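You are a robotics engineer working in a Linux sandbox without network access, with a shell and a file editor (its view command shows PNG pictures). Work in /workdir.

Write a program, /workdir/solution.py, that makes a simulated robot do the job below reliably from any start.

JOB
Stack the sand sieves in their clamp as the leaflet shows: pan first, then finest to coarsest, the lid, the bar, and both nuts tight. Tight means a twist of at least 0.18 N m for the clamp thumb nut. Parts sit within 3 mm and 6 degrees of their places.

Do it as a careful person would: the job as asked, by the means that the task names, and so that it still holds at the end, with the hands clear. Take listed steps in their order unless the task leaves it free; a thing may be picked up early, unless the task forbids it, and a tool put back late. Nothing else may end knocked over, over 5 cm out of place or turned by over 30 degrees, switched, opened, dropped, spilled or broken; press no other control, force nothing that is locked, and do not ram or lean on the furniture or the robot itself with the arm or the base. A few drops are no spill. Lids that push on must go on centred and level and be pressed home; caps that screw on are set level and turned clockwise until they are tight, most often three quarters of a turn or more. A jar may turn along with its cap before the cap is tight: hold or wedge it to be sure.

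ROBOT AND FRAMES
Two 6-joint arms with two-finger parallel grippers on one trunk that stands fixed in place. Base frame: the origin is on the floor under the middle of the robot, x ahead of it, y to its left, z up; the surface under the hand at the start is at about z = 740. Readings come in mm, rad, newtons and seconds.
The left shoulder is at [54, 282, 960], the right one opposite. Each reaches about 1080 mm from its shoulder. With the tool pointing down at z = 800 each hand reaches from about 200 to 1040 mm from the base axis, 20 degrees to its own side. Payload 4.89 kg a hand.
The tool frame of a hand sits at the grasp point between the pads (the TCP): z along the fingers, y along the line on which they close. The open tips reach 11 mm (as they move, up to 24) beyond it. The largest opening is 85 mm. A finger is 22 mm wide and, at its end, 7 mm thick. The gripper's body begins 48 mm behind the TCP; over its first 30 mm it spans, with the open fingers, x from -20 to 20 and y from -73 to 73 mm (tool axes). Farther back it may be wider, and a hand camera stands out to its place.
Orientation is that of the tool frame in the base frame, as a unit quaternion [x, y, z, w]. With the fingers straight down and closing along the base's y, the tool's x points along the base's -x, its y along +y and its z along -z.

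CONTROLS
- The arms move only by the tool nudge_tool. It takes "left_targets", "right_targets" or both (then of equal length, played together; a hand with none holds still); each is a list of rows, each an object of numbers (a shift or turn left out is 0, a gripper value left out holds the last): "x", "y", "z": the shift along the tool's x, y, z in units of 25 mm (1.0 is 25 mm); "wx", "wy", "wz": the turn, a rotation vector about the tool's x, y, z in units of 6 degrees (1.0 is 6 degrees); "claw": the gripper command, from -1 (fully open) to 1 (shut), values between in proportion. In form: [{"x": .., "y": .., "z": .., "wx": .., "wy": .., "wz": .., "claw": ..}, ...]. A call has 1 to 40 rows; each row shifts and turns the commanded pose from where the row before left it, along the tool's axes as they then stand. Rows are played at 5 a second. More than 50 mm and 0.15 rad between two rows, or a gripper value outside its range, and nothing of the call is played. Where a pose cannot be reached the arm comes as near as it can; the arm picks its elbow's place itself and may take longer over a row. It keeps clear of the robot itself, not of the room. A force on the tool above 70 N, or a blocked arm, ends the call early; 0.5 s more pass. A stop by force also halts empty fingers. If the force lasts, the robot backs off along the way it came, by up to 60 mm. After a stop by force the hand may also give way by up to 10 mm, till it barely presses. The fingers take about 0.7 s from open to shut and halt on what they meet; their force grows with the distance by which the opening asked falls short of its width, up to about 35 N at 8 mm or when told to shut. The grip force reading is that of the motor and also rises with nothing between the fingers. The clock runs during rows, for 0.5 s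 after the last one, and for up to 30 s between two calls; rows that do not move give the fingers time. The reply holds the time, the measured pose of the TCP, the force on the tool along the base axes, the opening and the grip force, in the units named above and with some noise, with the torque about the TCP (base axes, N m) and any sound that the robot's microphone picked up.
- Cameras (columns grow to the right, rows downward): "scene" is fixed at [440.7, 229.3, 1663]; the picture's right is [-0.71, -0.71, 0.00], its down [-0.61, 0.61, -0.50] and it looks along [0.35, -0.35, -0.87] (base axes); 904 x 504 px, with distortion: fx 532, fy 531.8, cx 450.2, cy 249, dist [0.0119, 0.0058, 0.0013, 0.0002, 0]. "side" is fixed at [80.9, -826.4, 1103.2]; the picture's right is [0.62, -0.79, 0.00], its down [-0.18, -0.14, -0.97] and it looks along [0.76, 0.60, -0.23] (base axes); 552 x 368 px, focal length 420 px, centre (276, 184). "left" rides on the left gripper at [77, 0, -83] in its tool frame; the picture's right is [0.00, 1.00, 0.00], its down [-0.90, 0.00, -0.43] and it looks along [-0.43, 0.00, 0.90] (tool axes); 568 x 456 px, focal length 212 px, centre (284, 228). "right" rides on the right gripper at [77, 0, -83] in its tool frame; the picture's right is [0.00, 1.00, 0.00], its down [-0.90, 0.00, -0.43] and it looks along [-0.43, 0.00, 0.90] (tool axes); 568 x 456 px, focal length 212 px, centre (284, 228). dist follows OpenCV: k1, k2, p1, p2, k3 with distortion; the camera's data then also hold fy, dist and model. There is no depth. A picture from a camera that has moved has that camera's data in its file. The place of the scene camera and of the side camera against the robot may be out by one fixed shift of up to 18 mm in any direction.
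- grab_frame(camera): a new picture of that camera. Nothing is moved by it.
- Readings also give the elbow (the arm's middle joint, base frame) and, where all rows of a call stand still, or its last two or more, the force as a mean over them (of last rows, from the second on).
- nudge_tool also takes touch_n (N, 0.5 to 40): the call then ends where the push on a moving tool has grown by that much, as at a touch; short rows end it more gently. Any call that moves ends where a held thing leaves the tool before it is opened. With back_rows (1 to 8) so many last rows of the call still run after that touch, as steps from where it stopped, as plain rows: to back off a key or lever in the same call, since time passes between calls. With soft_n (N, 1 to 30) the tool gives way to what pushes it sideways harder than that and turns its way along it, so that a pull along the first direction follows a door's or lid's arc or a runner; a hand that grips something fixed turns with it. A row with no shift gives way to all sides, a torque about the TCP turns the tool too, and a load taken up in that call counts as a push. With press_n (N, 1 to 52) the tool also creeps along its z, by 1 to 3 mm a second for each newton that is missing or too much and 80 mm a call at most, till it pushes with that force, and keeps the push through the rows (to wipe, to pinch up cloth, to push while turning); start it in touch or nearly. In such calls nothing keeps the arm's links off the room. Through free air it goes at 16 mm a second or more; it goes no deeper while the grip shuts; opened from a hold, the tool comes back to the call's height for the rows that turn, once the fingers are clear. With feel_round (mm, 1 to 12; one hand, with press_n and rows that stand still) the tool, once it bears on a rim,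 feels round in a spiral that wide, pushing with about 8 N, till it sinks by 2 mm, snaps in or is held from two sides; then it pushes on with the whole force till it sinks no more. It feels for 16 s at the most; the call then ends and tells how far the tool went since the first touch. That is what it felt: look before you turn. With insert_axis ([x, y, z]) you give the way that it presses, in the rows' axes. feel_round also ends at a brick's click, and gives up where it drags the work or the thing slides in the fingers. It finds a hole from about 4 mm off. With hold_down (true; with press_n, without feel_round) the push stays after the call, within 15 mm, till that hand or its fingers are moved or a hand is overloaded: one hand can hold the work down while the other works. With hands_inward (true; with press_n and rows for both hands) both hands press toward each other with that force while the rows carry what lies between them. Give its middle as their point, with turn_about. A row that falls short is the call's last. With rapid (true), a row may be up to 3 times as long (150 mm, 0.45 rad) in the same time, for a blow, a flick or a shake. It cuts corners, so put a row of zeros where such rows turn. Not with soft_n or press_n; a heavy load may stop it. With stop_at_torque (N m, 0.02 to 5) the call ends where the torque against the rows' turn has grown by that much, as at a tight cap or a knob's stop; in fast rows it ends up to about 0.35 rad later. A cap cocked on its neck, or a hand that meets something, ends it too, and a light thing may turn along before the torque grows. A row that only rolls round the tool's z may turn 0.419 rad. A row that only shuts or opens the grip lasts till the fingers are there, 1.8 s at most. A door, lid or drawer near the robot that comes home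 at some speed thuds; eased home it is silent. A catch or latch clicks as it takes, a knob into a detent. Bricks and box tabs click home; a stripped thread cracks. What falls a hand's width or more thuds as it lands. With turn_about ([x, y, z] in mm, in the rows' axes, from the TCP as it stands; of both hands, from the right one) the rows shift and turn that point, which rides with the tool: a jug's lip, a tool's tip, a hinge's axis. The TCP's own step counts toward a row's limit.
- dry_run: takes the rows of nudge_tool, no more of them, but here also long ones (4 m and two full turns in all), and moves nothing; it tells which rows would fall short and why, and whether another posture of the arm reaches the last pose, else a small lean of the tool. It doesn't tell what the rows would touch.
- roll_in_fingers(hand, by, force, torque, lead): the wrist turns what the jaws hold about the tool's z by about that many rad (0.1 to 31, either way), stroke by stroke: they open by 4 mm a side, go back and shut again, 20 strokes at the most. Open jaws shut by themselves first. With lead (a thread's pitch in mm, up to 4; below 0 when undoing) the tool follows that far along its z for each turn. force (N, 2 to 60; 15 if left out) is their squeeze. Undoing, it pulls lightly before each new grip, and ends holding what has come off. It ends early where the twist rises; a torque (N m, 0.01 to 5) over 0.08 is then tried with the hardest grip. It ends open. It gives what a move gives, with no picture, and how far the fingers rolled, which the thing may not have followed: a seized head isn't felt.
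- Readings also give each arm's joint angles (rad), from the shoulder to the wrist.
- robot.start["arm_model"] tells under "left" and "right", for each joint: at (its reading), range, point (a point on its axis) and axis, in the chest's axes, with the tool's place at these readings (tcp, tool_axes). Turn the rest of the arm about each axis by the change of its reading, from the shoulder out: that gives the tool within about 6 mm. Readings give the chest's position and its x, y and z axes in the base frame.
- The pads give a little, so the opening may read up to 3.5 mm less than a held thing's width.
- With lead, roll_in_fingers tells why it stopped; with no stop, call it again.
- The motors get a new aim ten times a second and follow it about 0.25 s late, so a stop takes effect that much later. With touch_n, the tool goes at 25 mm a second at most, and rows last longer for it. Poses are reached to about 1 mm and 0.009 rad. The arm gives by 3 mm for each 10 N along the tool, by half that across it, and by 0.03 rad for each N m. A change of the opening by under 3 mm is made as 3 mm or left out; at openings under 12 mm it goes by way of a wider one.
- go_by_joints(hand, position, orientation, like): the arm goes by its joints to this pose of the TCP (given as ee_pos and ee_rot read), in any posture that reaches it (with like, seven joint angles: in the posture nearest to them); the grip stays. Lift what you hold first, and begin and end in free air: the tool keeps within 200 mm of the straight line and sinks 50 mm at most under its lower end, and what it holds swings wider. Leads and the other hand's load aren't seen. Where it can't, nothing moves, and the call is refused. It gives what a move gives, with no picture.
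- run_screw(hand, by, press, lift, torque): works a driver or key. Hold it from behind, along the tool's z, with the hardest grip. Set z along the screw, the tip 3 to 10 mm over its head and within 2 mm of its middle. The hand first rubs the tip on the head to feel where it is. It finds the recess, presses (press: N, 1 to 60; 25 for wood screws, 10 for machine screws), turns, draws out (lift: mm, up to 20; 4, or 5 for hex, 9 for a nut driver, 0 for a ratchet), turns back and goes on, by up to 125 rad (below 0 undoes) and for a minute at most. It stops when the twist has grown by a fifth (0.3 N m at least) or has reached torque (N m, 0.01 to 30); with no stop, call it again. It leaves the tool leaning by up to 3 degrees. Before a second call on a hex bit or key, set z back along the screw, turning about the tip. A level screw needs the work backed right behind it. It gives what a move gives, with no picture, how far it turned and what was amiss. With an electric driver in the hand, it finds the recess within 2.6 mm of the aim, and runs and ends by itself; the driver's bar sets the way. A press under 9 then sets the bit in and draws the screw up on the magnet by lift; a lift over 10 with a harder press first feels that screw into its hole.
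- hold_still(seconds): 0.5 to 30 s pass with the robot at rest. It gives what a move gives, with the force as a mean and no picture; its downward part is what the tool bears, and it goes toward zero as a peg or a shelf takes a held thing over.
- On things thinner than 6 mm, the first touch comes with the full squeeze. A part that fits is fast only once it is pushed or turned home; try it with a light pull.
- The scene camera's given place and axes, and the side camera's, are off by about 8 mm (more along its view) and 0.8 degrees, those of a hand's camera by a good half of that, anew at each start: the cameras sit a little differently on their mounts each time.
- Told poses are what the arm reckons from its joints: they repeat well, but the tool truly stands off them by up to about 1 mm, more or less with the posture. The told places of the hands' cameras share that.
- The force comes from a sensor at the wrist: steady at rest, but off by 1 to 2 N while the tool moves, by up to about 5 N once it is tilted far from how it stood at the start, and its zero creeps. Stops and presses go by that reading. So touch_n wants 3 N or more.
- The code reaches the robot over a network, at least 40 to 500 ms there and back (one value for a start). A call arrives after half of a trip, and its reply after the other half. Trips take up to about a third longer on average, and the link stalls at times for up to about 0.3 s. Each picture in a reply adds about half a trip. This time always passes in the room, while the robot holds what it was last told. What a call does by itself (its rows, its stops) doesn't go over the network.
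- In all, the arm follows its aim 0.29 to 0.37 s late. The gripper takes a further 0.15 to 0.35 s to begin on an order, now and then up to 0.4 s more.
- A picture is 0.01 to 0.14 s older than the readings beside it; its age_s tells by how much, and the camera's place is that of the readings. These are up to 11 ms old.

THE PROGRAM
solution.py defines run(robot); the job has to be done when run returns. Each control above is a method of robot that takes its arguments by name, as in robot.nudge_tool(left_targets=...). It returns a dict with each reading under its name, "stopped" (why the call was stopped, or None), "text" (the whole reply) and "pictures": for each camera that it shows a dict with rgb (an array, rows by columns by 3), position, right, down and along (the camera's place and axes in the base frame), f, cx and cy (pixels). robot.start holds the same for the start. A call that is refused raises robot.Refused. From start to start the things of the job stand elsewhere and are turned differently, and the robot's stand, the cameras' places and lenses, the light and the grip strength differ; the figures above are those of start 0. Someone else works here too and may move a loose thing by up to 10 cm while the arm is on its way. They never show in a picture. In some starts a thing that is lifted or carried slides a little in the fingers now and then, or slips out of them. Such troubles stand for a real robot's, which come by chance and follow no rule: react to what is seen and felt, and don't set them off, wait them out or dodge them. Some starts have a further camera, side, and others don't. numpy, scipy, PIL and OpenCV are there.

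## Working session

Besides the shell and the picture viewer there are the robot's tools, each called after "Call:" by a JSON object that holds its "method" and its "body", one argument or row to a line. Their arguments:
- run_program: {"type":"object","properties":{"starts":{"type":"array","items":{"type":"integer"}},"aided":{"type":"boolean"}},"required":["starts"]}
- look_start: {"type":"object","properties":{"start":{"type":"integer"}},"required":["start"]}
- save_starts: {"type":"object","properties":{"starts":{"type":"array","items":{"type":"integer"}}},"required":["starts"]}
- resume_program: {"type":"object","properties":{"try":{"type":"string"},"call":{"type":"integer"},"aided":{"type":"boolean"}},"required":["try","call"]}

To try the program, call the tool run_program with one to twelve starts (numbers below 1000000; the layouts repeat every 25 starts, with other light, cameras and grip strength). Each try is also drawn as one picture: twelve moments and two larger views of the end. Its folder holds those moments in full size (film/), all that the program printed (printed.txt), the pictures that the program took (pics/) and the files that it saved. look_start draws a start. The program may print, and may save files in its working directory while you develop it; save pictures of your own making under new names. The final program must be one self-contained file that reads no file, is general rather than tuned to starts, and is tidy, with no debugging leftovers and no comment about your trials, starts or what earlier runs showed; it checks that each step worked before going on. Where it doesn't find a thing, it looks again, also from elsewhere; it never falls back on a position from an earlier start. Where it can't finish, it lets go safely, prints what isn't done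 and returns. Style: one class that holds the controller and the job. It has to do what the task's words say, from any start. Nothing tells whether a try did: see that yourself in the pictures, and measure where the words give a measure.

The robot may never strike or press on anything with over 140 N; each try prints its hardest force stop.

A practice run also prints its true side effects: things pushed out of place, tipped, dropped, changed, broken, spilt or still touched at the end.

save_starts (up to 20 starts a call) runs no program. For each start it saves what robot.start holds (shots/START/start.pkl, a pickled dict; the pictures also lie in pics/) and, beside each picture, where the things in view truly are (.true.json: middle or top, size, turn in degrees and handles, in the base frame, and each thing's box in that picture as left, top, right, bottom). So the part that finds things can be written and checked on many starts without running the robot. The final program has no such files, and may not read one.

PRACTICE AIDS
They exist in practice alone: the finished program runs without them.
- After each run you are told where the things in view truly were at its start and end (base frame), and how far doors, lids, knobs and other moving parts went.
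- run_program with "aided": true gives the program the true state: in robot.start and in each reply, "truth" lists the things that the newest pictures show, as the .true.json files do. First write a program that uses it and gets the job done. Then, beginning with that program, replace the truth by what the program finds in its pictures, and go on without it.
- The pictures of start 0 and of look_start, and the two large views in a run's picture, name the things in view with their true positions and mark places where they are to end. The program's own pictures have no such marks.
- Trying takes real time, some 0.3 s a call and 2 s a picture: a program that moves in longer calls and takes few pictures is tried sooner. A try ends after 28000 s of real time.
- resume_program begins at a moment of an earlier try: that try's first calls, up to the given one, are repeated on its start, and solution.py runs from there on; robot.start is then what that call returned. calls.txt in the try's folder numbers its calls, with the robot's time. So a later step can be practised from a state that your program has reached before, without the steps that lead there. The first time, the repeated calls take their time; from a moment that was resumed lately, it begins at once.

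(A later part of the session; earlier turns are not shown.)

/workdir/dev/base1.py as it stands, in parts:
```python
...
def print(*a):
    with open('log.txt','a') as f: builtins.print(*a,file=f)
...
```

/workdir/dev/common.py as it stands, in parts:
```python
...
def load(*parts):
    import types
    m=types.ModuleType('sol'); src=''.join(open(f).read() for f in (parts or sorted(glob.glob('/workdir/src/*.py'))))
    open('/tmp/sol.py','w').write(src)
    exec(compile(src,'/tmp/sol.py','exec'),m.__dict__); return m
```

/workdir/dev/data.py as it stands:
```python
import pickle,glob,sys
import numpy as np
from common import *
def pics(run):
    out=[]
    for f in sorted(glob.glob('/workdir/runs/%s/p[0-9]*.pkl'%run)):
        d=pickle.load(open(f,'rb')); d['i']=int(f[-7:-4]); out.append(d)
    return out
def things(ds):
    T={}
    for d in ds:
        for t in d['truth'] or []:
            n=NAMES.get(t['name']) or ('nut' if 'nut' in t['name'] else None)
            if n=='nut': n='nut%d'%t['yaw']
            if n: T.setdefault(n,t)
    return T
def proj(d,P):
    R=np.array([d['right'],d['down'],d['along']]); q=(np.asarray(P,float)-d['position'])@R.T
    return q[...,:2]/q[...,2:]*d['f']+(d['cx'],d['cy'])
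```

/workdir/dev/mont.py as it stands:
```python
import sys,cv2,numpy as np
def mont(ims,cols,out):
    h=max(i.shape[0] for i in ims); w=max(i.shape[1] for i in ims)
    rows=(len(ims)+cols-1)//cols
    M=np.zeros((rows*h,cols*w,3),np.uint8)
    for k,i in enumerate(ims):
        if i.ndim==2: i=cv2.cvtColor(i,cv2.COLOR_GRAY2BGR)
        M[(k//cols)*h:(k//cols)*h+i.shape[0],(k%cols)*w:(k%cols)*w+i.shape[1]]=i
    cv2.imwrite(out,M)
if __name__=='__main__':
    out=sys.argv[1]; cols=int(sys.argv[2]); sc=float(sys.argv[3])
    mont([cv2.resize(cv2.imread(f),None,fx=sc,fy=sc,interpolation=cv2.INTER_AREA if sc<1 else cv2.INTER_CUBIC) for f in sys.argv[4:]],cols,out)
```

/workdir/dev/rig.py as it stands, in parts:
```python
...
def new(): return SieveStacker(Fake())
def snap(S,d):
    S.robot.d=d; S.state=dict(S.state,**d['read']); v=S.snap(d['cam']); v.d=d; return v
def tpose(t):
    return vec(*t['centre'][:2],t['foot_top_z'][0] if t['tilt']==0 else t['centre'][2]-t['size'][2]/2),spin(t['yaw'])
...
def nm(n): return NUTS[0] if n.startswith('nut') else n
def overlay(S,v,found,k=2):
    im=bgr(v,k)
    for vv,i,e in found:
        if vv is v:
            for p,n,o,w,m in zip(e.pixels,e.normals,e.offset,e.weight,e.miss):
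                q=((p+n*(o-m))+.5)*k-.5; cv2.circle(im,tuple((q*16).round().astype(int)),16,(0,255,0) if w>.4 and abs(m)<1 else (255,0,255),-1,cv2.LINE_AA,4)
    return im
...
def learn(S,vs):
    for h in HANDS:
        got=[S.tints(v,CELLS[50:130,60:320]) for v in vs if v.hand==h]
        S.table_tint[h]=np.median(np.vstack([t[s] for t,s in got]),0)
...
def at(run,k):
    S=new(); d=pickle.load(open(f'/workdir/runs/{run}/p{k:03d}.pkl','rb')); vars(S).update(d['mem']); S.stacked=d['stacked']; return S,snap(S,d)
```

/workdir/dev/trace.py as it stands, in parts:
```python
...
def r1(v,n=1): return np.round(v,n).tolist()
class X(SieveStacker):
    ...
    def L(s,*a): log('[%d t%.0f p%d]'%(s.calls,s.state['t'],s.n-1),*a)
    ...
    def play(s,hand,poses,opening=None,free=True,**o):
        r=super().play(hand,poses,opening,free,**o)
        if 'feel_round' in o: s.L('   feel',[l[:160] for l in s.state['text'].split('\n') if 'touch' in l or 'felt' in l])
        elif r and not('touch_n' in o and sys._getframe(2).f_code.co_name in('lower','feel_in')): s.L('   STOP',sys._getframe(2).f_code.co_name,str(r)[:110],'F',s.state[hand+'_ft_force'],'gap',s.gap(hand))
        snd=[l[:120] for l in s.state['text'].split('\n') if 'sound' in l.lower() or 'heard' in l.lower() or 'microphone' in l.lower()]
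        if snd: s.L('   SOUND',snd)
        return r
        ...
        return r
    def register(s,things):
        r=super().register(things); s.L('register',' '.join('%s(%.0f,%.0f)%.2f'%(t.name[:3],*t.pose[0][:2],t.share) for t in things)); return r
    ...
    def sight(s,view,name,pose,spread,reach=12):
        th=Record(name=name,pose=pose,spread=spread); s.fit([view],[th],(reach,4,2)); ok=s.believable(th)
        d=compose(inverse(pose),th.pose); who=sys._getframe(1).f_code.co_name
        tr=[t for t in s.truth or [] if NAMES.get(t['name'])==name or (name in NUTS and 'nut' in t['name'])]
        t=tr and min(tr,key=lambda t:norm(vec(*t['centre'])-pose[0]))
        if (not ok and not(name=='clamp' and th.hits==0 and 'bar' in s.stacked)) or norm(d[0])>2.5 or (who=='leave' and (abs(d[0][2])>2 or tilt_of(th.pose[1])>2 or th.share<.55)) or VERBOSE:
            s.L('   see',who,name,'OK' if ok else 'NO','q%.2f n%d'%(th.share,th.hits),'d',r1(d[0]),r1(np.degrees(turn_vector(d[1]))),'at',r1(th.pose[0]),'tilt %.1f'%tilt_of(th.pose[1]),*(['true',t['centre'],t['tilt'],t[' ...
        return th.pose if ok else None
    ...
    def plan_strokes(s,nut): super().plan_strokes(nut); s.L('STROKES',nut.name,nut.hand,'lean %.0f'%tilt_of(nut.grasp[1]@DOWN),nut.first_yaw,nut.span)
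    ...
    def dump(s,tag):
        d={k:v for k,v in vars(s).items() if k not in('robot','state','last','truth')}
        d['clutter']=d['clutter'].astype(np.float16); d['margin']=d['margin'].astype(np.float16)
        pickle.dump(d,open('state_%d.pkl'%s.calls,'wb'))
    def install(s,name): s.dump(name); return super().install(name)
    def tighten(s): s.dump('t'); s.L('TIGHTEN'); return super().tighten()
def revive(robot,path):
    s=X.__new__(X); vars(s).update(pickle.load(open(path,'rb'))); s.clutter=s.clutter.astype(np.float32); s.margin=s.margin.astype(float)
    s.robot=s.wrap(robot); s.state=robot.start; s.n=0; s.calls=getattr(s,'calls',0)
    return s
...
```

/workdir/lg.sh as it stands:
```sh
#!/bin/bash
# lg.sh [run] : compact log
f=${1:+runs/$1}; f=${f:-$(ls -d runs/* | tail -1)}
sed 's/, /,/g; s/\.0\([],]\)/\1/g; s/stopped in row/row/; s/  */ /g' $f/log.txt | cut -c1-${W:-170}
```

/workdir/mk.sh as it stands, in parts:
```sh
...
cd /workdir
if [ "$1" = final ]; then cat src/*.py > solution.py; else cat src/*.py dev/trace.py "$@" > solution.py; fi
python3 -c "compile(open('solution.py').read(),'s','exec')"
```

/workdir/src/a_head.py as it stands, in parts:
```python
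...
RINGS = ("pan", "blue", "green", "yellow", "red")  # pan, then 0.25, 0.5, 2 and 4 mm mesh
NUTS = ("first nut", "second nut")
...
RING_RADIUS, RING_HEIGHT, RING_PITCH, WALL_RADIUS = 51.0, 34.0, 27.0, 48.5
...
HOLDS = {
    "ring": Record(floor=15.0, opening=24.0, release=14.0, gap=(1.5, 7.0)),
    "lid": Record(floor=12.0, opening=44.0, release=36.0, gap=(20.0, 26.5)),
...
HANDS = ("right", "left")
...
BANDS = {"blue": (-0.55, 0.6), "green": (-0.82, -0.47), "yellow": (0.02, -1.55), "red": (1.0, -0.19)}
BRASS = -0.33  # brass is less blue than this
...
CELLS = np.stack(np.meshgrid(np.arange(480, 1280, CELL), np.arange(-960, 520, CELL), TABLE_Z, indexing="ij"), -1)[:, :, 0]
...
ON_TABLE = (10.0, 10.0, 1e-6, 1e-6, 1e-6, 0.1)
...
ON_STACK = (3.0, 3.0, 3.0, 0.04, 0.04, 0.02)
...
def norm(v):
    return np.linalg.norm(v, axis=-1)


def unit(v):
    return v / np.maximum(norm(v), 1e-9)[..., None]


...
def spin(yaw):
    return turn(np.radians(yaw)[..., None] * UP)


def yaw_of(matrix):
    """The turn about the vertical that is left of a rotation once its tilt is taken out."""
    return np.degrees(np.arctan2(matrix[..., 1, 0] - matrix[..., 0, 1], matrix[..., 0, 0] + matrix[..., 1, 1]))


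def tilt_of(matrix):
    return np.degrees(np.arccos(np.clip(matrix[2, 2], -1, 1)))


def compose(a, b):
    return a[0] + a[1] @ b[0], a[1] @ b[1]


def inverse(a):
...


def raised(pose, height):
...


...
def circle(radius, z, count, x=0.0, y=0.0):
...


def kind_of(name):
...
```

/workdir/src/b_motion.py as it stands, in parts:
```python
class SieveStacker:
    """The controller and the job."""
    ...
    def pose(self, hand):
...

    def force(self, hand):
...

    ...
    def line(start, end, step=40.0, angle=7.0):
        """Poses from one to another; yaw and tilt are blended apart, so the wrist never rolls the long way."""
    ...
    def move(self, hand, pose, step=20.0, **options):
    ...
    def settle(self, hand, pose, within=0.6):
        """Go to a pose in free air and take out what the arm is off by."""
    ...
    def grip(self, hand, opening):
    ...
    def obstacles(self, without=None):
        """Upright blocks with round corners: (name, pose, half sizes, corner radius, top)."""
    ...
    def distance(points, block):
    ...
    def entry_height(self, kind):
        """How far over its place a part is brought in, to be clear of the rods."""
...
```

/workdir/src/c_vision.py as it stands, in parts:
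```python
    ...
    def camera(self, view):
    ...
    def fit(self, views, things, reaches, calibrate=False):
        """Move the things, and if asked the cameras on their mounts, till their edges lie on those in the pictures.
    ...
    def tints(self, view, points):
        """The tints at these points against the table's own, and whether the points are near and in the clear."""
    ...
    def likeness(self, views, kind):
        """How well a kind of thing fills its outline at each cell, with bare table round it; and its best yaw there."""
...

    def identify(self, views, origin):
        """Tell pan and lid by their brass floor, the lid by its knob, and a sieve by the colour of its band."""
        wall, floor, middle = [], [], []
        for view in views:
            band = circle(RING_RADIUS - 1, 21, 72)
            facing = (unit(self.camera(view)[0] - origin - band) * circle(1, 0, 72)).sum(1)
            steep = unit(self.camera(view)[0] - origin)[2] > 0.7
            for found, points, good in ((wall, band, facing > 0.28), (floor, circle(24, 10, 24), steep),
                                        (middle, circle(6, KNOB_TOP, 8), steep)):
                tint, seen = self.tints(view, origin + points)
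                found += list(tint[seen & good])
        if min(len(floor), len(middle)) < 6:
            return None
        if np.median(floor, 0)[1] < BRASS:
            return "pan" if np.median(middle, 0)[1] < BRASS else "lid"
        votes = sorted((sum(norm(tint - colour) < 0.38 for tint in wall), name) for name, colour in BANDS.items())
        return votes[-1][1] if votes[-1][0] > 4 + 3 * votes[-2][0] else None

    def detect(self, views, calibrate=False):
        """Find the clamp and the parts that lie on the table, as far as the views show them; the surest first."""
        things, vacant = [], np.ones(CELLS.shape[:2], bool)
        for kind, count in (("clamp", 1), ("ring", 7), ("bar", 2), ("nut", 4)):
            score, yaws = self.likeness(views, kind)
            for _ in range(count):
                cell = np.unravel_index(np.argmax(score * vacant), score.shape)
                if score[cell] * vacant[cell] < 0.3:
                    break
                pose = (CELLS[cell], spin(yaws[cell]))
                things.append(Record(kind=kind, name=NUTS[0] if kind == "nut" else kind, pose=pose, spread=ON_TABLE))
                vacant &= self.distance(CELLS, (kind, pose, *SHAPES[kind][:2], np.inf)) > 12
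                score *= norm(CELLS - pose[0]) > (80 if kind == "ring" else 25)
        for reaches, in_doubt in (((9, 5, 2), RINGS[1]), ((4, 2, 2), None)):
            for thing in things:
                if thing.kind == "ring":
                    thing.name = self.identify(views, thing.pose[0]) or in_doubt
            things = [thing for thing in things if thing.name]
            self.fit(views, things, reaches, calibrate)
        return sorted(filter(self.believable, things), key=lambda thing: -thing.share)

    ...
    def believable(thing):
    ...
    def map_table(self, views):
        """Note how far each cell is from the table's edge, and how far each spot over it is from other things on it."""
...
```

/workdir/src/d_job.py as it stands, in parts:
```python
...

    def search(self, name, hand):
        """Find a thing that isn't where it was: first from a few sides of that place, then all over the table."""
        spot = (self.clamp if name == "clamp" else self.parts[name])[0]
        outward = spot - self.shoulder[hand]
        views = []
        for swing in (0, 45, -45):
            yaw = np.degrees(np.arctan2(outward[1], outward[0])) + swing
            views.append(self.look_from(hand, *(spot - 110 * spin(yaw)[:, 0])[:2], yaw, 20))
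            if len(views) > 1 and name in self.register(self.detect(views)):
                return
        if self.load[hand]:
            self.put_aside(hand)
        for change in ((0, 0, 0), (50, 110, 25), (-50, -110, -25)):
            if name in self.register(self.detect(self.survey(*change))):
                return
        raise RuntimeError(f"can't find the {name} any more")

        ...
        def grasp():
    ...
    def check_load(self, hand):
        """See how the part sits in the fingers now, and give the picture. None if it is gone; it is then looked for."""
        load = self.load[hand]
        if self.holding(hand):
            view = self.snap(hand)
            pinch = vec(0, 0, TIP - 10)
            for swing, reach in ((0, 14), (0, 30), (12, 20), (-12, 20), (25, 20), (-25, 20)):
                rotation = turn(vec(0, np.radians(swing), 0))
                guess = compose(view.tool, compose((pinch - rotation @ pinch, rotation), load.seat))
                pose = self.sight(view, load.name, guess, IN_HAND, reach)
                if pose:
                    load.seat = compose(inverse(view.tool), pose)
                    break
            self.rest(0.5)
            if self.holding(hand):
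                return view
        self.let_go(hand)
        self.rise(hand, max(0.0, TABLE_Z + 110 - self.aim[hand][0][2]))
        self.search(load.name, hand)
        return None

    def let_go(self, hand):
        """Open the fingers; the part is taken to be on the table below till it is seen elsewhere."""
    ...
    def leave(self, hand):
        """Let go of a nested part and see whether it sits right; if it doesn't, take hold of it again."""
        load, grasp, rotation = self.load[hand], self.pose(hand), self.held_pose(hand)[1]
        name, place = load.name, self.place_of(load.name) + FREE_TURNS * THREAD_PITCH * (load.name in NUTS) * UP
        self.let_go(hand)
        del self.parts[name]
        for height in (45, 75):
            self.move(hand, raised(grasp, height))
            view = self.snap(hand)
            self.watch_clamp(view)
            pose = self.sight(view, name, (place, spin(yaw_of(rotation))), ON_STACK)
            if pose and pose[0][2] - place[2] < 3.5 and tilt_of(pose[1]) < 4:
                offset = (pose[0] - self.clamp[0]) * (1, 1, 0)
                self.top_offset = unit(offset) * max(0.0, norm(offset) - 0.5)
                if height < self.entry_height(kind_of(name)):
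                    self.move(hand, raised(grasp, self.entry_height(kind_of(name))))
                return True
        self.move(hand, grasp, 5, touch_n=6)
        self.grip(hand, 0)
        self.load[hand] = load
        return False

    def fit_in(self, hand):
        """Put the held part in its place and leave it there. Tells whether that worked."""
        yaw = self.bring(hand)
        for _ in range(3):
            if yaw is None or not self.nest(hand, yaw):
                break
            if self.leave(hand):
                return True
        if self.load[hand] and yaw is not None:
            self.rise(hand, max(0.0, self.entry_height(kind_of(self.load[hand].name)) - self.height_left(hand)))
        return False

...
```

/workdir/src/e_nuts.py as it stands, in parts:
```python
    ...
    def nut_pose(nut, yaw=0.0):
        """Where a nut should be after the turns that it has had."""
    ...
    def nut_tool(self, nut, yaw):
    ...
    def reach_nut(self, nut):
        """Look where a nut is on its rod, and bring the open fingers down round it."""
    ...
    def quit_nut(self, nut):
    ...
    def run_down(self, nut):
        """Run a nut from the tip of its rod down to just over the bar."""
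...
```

```bash
cd /workdir; for d in runs/02[56]_*; do head -1 $d/log.txt | tr ' ' '\n' | grep -o "^[a-z]*(.*" | sed 's/(.*)0*//' | tr '\n' ' '; echo; done; ./lg.sh 026_start110 | sed -n '/PLAN bar/,/PLAN first/p' | head; grep -h "feel " runs/026*/log.txt | wc -l; cd dev; cat > t.py <<'E'
from rig import *
ims=[]
for run,k,n in (('026_start110',25,'clamp'),('026_start116',29,'clamp'),('026_start112',65,'bar'),('026_start110',59,'clamp')):
    S,v=at(run,k)
    th=[Record(name=n,pose=S.clamp if n=='clamp' else S.parts[n],spread=ON_TABLE)]
    f=S.fit([v],th,(12,4,2)); print([(t.pose[0],round(t.share,2),int(t.hits)) for t in th])
    ims.append(cv2.getRectSubPix(overlay(S,v,f,2),(500,500),(568,420)))
mont(ims,2,'/workdir/pics/m.png')
E
python3 t.py
```

```text
fir.99 lid.99 fir.98 bar.97 cla.89 red.85 gre.84 yel.82 blu.81 pan.66 
fir.99 fir.98 lid.97 bar.94 gre.88 yel.87 cla.84 red.74 pan.67 blu.45 
fir.99 fir.99 bar.97 lid.95 gre.92 cla.89 red.75 pan.73 yel.70 blu.62 
lid.99 bar.97 fir.96 gre.95 fir.94 cla.85 red.84 yel.82 blu.78 pan.56 
fir.99 lid.98 bar.97 gre.97 fir.96 cla.88 red.86 yel.83 blu.79 pan.60 
fir.99 fir.99 lid.98 bar.97 gre.93 cla.87 red.81 blu.78 pan.63 yel.60 
fir.97 fir.96 bar.96 gre.90 red.83 cla.82 yel.81 pan.64 blu.62 
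lid1.00 fir.99 fir.98 bar.98 gre.94 cla.88 red.88 yel.80 blu.74 pan.65 
fir.99 fir.99 bar.98 lid.97 cla.89 yel.82 gre.77 red.76 blu.71 pan.58 
lid.96 bar.94 fir.88 fir.85 cla.81 gre.72 yel.69 pan.58 red.58 blu.47 
lid.98 bar.95 fir.93 fir.93 gre.88 cla.84 blu.79 red.78 yel.70 pan.59 
lid.97 bar.97 fir.97 fir.93 gre.92 red.87 cla.85 yel.84 blu.81 pan.66 
lid.97 bar.95 gre.93 fir.89 fir.85 cla.84 red.74 yel.73 pan.66 blu.65 
lid.99 fir.97 gre.96 bar.95 fir.94 yel.84 cla.83 red.81 blu.70 pan.53 
bar.98 fir.97 fir.96 lid.95 gre.89 cla.87 red.76 yel.76 pan.71 blu.67 
lid.98 bar.96 fir.93 fir.93 red.85 cla.84 gre.73 yel.68 pan.68 blu.65 
[229 t344 p53] PLAN bar ('right','lean',30,308,93,False,'cost 6.6') 0.1s
[253 t384 p59] see check_load bar OK q0.68 n56 d [4.3,0.2,2.2] [-0.1,-2.2,-0.4] at [920.5,-230.9,902.2] tilt 2.3 true [922,-236,917] 4 93.0
[262 t400 p60] feel ['the right tool went since the first touch: [-0.8,4.4,-23]']
[263 t400 p61] see check_load bar OK q0.73 n58 d [-4.3,-0.2,-0.9] [0.2,2.4,0.2] at [920.9,-234.8,897.8] tilt 1.0 true [922,-237,915] 1 93.0
[268 t405 p62] PLAN first nut ('right','lean',10,-15,10,False,'cost 1.0') 0.1s
18
[(array([ 922.16, -235.71,  740.  ]), np.float64(0.5), 57)]
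[(array([ 913.91, -144.95,  740.  ]), np.float64(0.42), 43)]
[(array([ 778.06, -415.58,  740.  ]), np.float64(0.93), 97)]
[(array([ 921.34, -235.4 ,  740.  ]), np.float64(0.72), 38)]
```

View /workdir/pics/m.png

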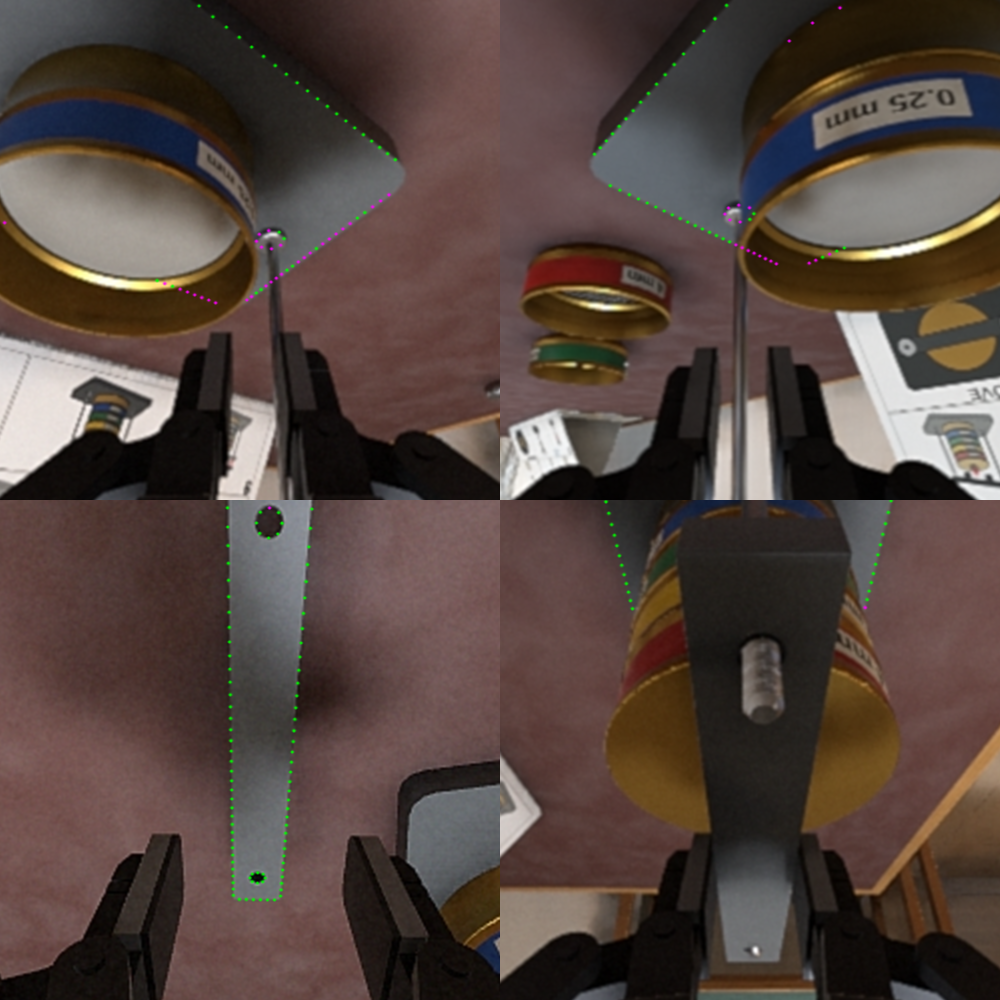

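```bash
cd /workdir/dev; cat > det2.py <<'E'
from rig import *
import os,collections,itertools
good=collections.defaultdict(list); bad=collections.defaultdict(list)
for run in sorted(os.listdir('../runs')):
    if run[:3] not in sys.argv[1:]: continue
    ds=pics(run)
    groups=[list(g) for k,g in itertools.groupby(ds,lambda d:d['tag'].startswith('look_from')) if k]
    S=new()
    for gi,g in enumerate(groups):
        if gi==0: g=g[:12]
        else: vars(S).update(g[0]['mem']); S.stacked=g[0]['stacked']; g=g[:2]
        vs=[snap(S,d) for d in g]
        if gi==0: learn(S,vs)
        T=things(g); allth=[]
        S.believable=lambda t:(allth.append(t),SieveStacker.believable(t))[1]
        th=S.detect(vs,gi==0)
        for t in allth:
            ok=any(norm(t.pose[0]-tpose(x)[0])<6 and nm(n)==t.name for n,x in T.items())
            (good if ok else bad)[t.name,gi>0].append(round(float(t.share),2))
            if not ok and any(t is u for u in th): print('FALSE',run,gi,t.name,t.pose[0],round(t.share,2))
        if gi==0:
            for n,x in T.items():
                if not any(norm(t.pose[0]-tpose(x)[0])<6 and nm(n)==t.name for t in th):
                    p=tpose(x)[0]; print('MISS',run,n,S.identify(vs,p),S.likeness(vs,'ring')[0][norm(CELLS-p)<15].max())
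            S.register(th); S.map_table(vs)
for k in sorted(set(good)|set(bad)): print(k,'good',sorted(good[k])[:4],'bad',sorted(bad[k])[-4:])
E
python3 det2.py 018 025 026
```

```text
MISS 026_start106 lid lid 0.9618446
FALSE 026_start112 1 bar [1046.44 -408.78  740.  ] 0.56
FALSE 026_start112 4 clamp [1180.3  -366.22  740.  ] 0.56
FALSE 026_start113 1 bar [1033.02 -226.03  740.  ] 0.62
FALSE 026_start113 1 first nut [746.65 -42.54 740.  ] 0.78
('bar', False) good [0.94, 0.94, 0.95, 0.95] bad [0.37, 0.38, 0.38, 0.38]
('bar', True) good [0.94, 0.95, 0.96, 0.96] bad [0.51, 0.54, 0.56, 0.62]
('blue', False) good [0.45, 0.47, 0.52, 0.62] bad []
('blue', True) good [0.59] bad []
('clamp', False) good [0.81, 0.82, 0.83, 0.83] bad []
('clamp', True) good [0.83, 0.85, 0.88, 0.89] bad [0.34, 0.44, 0.45, 0.56]
('first nut', False) good [0.84, 0.85, 0.88, 0.9] bad [0.32, 0.32, 0.33, 0.39]
('first nut', True) good [0.96, 0.96, 0.97, 0.97] bad [0.4, 0.41, 0.43, 0.78]
('green', False) good [0.72, 0.73, 0.76, 0.84] bad []
('green', True) good [0.9, 0.91, 0.92] bad []
('lid', False) good [0.95, 0.95, 0.95, 0.96] bad []
('lid', True) good [0.89, 0.91, 0.98] bad []
('pan', False) good [0.53, 0.55, 0.58, 0.58] bad [0.05]
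('pan', True) good [0.42, 0.52] bad [0.01, 0.12]
('red', False) good [0.57, 0.74, 0.74, 0.75] bad []
('yellow', False) good [0.59, 0.6, 0.68, 0.69] bad []
('yellow', True) good [0.6, 0.79] bad []
```

```bash
cd /workdir/dev; cat > t.py <<'E'
from rig import *
import os,collections
R=collections.defaultdict(list)
for run in sorted(os.listdir('../runs')):
    if run[:3] not in('017','018','025','026'): continue
    S=new(); ds=[d for d in (pickle.load(open(f'../runs/{run}/p{i:03d}.pkl','rb')) for i in range(14)) if d['cam'] in HANDS][:12]
    vs=[snap(S,d) for d in ds]; learn(S,vs); T=things(ds); sc=S.likeness(vs,'ring')[0]
    for n in ('pan','lid'):
        p=tpose(T[n])[0]; o=CELLS[np.unravel_index(np.argmax(sc*(norm(CELLS-p)<30)),sc.shape)]
        pts=o+np.vstack([circle(r,20,8) for r in (5,10,15)]); f=[]
        for v in vs:
            t,seen=S.tints(v,pts)
            if unit(S.camera(v)[0]-o)[2]>.7 and seen.all(): f.append((t[:,1]>BRASS).mean())
        R[n].append(np.mean(f)); R[n+'1']+=f
for k,v in R.items(): print(k,np.percentile(v,[0,2,10,50,90,98,100]))
E
python3 t.py
```

```text
pan [0.   0.   0.   0.14 0.33 0.48 0.52]
pan1 [0.   0.   0.   0.   0.78 1.   1.  ]
lid [0.18 0.24 0.39 0.57 0.66 0.72 0.72]
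lid1 [0.04 0.21 0.38 0.5  0.92 1.   1.  ]
```

```bash
cd /workdir; python3 - <<'E'
p='src/c_vision.py'; s=open(p).read()
old=s[s.index("    def identify"):s.index("    def detect")]
s=s.replace(old,'''    def identify(self, views, origin):
        """What a round thing may be: pan or lid if its floor is brass, else the sieve with a band of that colour."""
        wall, floor, band = [], [], circle(RING_RADIUS - 1, 21, 72)
        for view in views:
            facing = (unit(self.camera(view)[0] - origin - band) * circle(1, 0, 72)).sum(1) > 0.28
            steep = unit(self.camera(view)[0] - origin)[2] > 0.65
            for found, points, good in ((wall, band, facing), (floor, circle(24, 10, 24), steep)):
                tint, seen = self.tints(view, origin + points)
                found += list(tint[seen & good])
        if len(floor) < 6:
            return []
        if np.median(floor, 0)[1] < BRASS:
            return ["pan", "lid"]
        votes = sorted((sum(norm(tint - colour) < 0.38 for tint in wall), name) for name, colour in BANDS.items())
        return [votes[-1][1]] if votes[-1][0] > 4 + 3 * votes[-2][0] else []

''')
old=s[s.index("        for reaches, in_doubt in"):s.index("    def register")]
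s=s.replace(old,'''        for reaches, in_doubt in (((9, 5, 2), [RINGS[1]]), ((4, 2, 2), [])):
            things = [Record(**{**vars(thing), "name": name}) for thing in things
                      for name in (self.identify(views, thing.pose[0]) or in_doubt if thing.kind == "ring" else [thing.name])]
            self.fit(views, things, reaches, calibrate)
            things.sort(key=lambda thing: -self.belief(thing))
            things = [thing for i, thing in enumerate(things)
                      if all(norm(thing.pose[0] - surer.pose[0]) > 25 for surer in things[:i])]
        return [thing for thing in things if self.belief(thing) > 0]

    @staticmethod
    def belief(thing, least=0.7):
        """Above zero if enough of a fitted thing's edges were found; those of a ring are the faintest."""
        return thing.share * (thing.hits > 10) - (0.33 if thing.name in RINGS else least)

    def sight(self, view, name, pose, spread, reach=12):
        """The pose of a thing that should be at about this pose, or None if the picture doesn't show it there."""
        thing = Record(name=name, pose=pose, spread=spread)
        self.fit([view], [thing], (reach, 4, 2))
        return thing.pose if self.belief(thing, 0.4 if name in NUTS else 0.5) > 0.05 else None

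''')
open(p,'w').write(s)
p='src/d_job.py'; s=open(p).read()
s=s.replace('''            if len(views) > 1 and name in self.register(self.detect(views)):
                return
''','''            if len(views) > 1 and name in self.register([t for t in self.detect(views) if self.has_room(t)]):
                return
''')
s=s.replace('''    def search(self, name, hand):''','''    def has_room(self, thing):
        """Whether what looks like a nut isn't just a corner of something else."""
        return thing.name not in NUTS or all(self.distance(thing.pose[0], block) > 8
                                             for block in self.obstacles() if block[0] not in NUTS)

    def search(self, name, hand):''')
s=s.replace('''        self.let_go(hand)
        del self.parts[name]
        for height in (45, 75):''','''        self.let_go(hand)
        self.parts[name] = (place, spin(yaw_of(rotation)))
        for height in (45, 75):''')
old=s[s.index("            pose = self.sight(view, name, (place, spin"):s.index("    def fit_in(")]
s=s.replace(old,'''            pose = self.sight(view, name, self.parts[name], ON_STACK)
            seated = pose is not None and pose[0][2] - place[2] < 3.5 and tilt_of(pose[1]) < 4
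            if seated:
                break
        del self.parts[name]
        if seated:
            offset = (pose[0] - self.clamp[0]) * (1, 1, 0)
            self.top_offset = unit(offset) * max(0.0, norm(offset) - 0.5)
            self.move(hand, raised(grasp, max(height, self.entry_height(kind_of(name)))))
        else:
            self.move(hand, grasp, 5, touch_n=6)
            self.grip(hand, 0)
            self.load[hand] = load
        return seated

''')
open(p,'w').write(s)
p='src/a_head.py'; s=open(p).read()
s=s.replace('"ring": Record(floor=15.0','"ring": Record(floor=14.0'); open(p,'w').write(s)
p='dev/trace.py'; s=open(p).read()
s=s.replace("ok=s.believable(th)","ok=s.belief(th, 0.4 if name in NUTS else 0.5) > 0.05"); 
s=s.replace("    def tighten(s)","    def run_down(s,nut): s.dump('r'); return super().run_down(nut)\n    def tighten(s)")
open(p,'w').write(s)
p='dev/det2.py'; s=open(p).read()
s=s.replace("S.believable=lambda t:(allth.append(t),SieveStacker.believable(t))[1]","S.fit=lambda v,t,*a:(allth.clear(),allth.extend(t),SieveStacker.fit(S,v,t,*a))"); open(p,'w').write(s)
E
cd dev; python3 det2.py 018 025 026; cd ..; ./lg.sh 026_start110 | grep STROKES; ls runs/026_start110/state*
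cat > dev/x5.py <<'E'

def run(robot):
    s=revive(robot,'/workdir/runs/026_start110/state_268.pkl'); s.aim={k:s.pose(k) for k in HANDS}
    s.install(NUTS[0]); nut=s.nuts[NUTS[0]]; s.plan_strokes(nut); h=nut.hand
    pivot,axes=inverse(nut.grasp)
    def off():
        p,R=compose(s.pose(h),(pivot,axes)); return '%s t%.1f'%(r1(p-s.nut_pose(nut)[0]),tilt_of(R))
    for mode in ('soft','soft settle','hard','hard settle'):
        s.reach_nut(nut); s.L(mode,r1(nut.origin),[t['centre'] for t in s.truth if 'nut' in t['name']])
        for i in range(4):
            yaw = yaw_of(s.aim[h][1] @ nut.grasp[1].T)
            if i:
                arc = [s.nut_tool(nut, y) for y in np.linspace(yaw, nut.first_yaw, int(abs(nut.first_yaw - yaw) / 8) + 2)]
                s.play(h, [s.aim[h]] + s.line(s.aim[h], arc[0]) + arc[1:], 44)
            if 'settle' in mode: s.settle(h,s.nut_tool(nut,nut.first_yaw))
            a=off(); n=16; row=dict(zip(("wx","wy","wz"),(-axes[:,2]*120/n/6).tolist()))
            s.state=s.robot.nudge_tool(**{h+'_targets':[{'claw':1}]+[row]*n},turn_about=pivot.tolist(),**({'soft_n':2} if 'soft' in mode else {}))
            s.aim[h]=s.pose(h) if 'soft' in mode else compose(compose((nut.origin,spin(-120.)),(-nut.origin,np.eye(3))),s.aim[h])
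            nut.turned+=120; s.L('  ',a,'->',off(),'F',r1(s.force(h),0))
        s.quit_nut(nut)
E
./mk.sh dev/x5.py
```

```text
FALSE 026_start106 1 lid [ 762.22 -322.67  740.  ] 0.82
FALSE 026_start113 1 first nut [746.65 -42.54 740.  ] 0.78
('bar', False) good [0.94, 0.94, 0.95, 0.95] bad [0.37, 0.38, 0.38, 0.39]
('bar', True) good [0.94, 0.95, 0.96, 0.96] bad [0.51, 0.54, 0.56, 0.62]
('blue', False) good [0.45, 0.47, 0.52, 0.62] bad []
('blue', True) good [0.59] bad []
('clamp', False) good [0.81, 0.82, 0.83, 0.84] bad []
('clamp', True) good [0.83, 0.85, 0.88, 0.89] bad [0.34, 0.44, 0.45, 0.56]
('first nut', False) good [0.85, 0.85, 0.88, 0.9] bad [0.31, 0.32, 0.32, 0.37]
('first nut', True) good [0.96, 0.96, 0.97, 0.97] bad [0.4, 0.41, 0.43, 0.78]
('green', False) good [0.73, 0.74, 0.75, 0.84] bad []
('green', True) good [0.9, 0.91, 0.92] bad []
('lid', False) good [0.95, 0.95, 0.95, 0.97] bad [0.59, 0.6, 0.61, 0.66]
('lid', True) good [0.89, 0.91, 0.98] bad [0.21, 0.36, 0.82, 0.82]
('pan', False) good [0.53, 0.55, 0.58, 0.58] bad [0.03, 0.04, 0.04, 0.05]
('pan', True) good [0.42, 0.52] bad [0.02, 0.04, 0.05, 0.12]
('red', False) good [0.57, 0.74, 0.74, 0.75] bad []
('red', True) good [0.63, 0.68] bad []
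('yellow', False) good [0.59, 0.6, 0.68, 0.69] bad []
('yellow', True) good [0.6, 0.79] bad []
[291 t439 p69] STROKES first nut right lean 20 80.0 130.0
[396 t712 p87] STROKES second nut right lean 10 80.0 150.0
runs/026_start110/state_131.pkl
runs/026_start110/state_163.pkl
runs/026_start110/state_196.pkl
runs/026_start110/state_229.pkl
runs/026_start110/state_26.pkl
runs/026_start110/state_268.pkl
runs/026_start110/state_344.pkl
runs/026_start110/state_427.pkl
runs/026_start110/state_64.pkl
runs/026_start110/state_95.pkl
```

Call:
{"method": "resume_program", "body": {
  "try": "026_start110",
  "call": 268,
  "aided": true
}}

```text
start 110: the program ran to its end; ended at 631 s after 86 calls; force stops 0; side effects: none; picture: runs/027_start110/film.png
truly, at the start (base frame, mm): sieve clamp middle [921.0, -237.0, 841.0], turned -87.0 degrees; catch pan middle [758.0, -430.0, 757.0], turned 134.0 degrees; blue sieve middle [947.0, 30.0, 757.0], turned -120.0 degrees; green sieve middle [853.0, -632.0, 757.0], turned -28.0 degrees; yellow sieve middle [751.0, 186.0, 757.0], turned -158.0 degrees; red sieve middle [965.0, -436.0, 757.0], turned -18.0 degrees; sieve lid middle [773.0, -26.0, 753.0], turned 62.0 degrees; clamp bar middle [767.0, -242.0, 757.0], turned -53.0 degrees; clamp thumb nut middle [948.0, 181.0, 747.0], turned -170.0 degrees; clamp thumb nut middle [964.0, -543.0, 747.0], turned -126.0 degrees
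truly, at the end (base frame, mm): sieve clamp middle [920.0, -236.0, 841.0], turned -86.0 degrees; catch pan middle [920.0, -237.0, 769.0], turned -119.0 degrees; blue sieve middle [921.0, -236.0, 796.0], turned -110.0 degrees; green sieve middle [921.0, -235.0, 823.0], turned 77.0 degrees; yellow sieve middle [920.0, -235.0, 850.0], turned 137.0 degrees; red sieve middle [920.0, -235.0, 877.0], turned -38.0 degrees; sieve lid middle [920.0, -236.0, 900.0], turned 97.0 degrees; clamp bar middle [920.0, -237.0, 914.0], turned 94.0 degrees; clamp thumb nut middle [948.0, 181.0, 747.0], turned -170.0 degrees; clamp thumb nut middle [915.0, -163.0, 939.0], turned 155.0 degrees; sieve leaflet middle [1235.0, -156.0, 873.0], turned -88.0 degrees
```

```bash
cd /workdir; ./lg.sh
```

```text
[268 t405 p-1] PLAN first nut ('right','lean',10,-15,10,False,'cost 1.0') 0.1s
[290 t441 p4] feel ['the right tool went since the first touch: [0.7,0.6,-4.8]']
[296 t446 p6] STROKES first nut right lean 20 80.0 130.0
[299 t452 p7] soft [916.8,-162.8,931] [[948,181,747],[917,-163,944]]
[300 t457 p7] [-0.3,-0,-0.2] t0.1 -> [-0.5,1,0] t0.1 F [-1,2,-1]
[302 t467 p7] [0,-1.5,0.1] t0.2 -> [-1.2,1.9,0.3] t0.3 F [0,7,-0]
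[304 t476 p7] [-1.9,-3,0.9] t0.3 -> [-2.6,2.7,0.5] t0.9 F [6,11,-1]
[306 t486 p7] [-1.7,-5.1,0.8] t0.5 -> [-6,3.2,1.5] t1.5 F [5,17,-0]
[310 t496 p8] soft settle [914.7,-161.7,931] [[948,181,747],[916,-163,943]]
[313 t503 p8] [0.1,0.3,0] t0.3 -> [1.2,-0.8,0.6] t0.9 F [1,-3,0]
[317 t514 p8] [-0.4,-0.3,0.2] t0.4 -> [0.8,-0.4,-0.1] t0.5 F [-3,-2,-1]
[320 t524 p8] [-0.2,-0.3,0.2] t0.3 -> [1.1,-0.7,0.1] t0.4 F [0,-0,-1]
[325 t536 p8] [-0.1,0.3,-0.1] t0.6 -> [1.6,-0.8,-0.1] t0.4 F [-3,-2,-1]
[329 t546 p9] hard [915.8,-162,931] [[948,181,747],[916,-163,941]]
[330 t551 p9] [0.1,0.8,0.5] t0.1 -> [0.8,-0.9,0.6] t0.3 F [0,-3,-0]
[332 t560 p9] [-0.7,0.6,0.3] t0.1 -> [0.2,-0.4,0.1] t0.2 F [5,-3,0]
[334 t570 p9] [-2.3,0.4,0.5] t0.1 -> [-0.2,-0.3,0.6] t0.2 F [3,-2,-1]
[336 t580 p9] [-3.3,-1.9,-0.7] t0.2 -> [-2.1,1.2,0.4] t0.5 F [6,8,-1]
[340 t590 p10] hard settle [915.3,-161.5,931] [[948,181,747],[916,-163,940]]
[342 t595 p10] [-0.1,-0.2,0.1] t0.2 -> [0.5,-1.1,0.5] t0.1 F [0,-4,1]
[345 t605 p10] [-0.1,-0.6,0] t0.2 -> [0,-0.7,0] t0.2 F [0,-1,0]
[350 t618 p10] [-0.4,-0.1,0.3] t0.4 -> [0.7,-0.9,-0.5] t0.3 F [5,-3,-0]
[353 t629 p10] [-0.2,-0.1,-0.2] t0.4 -> [0.6,-1,-0.2] t0.6 F [5,-2,0]
```

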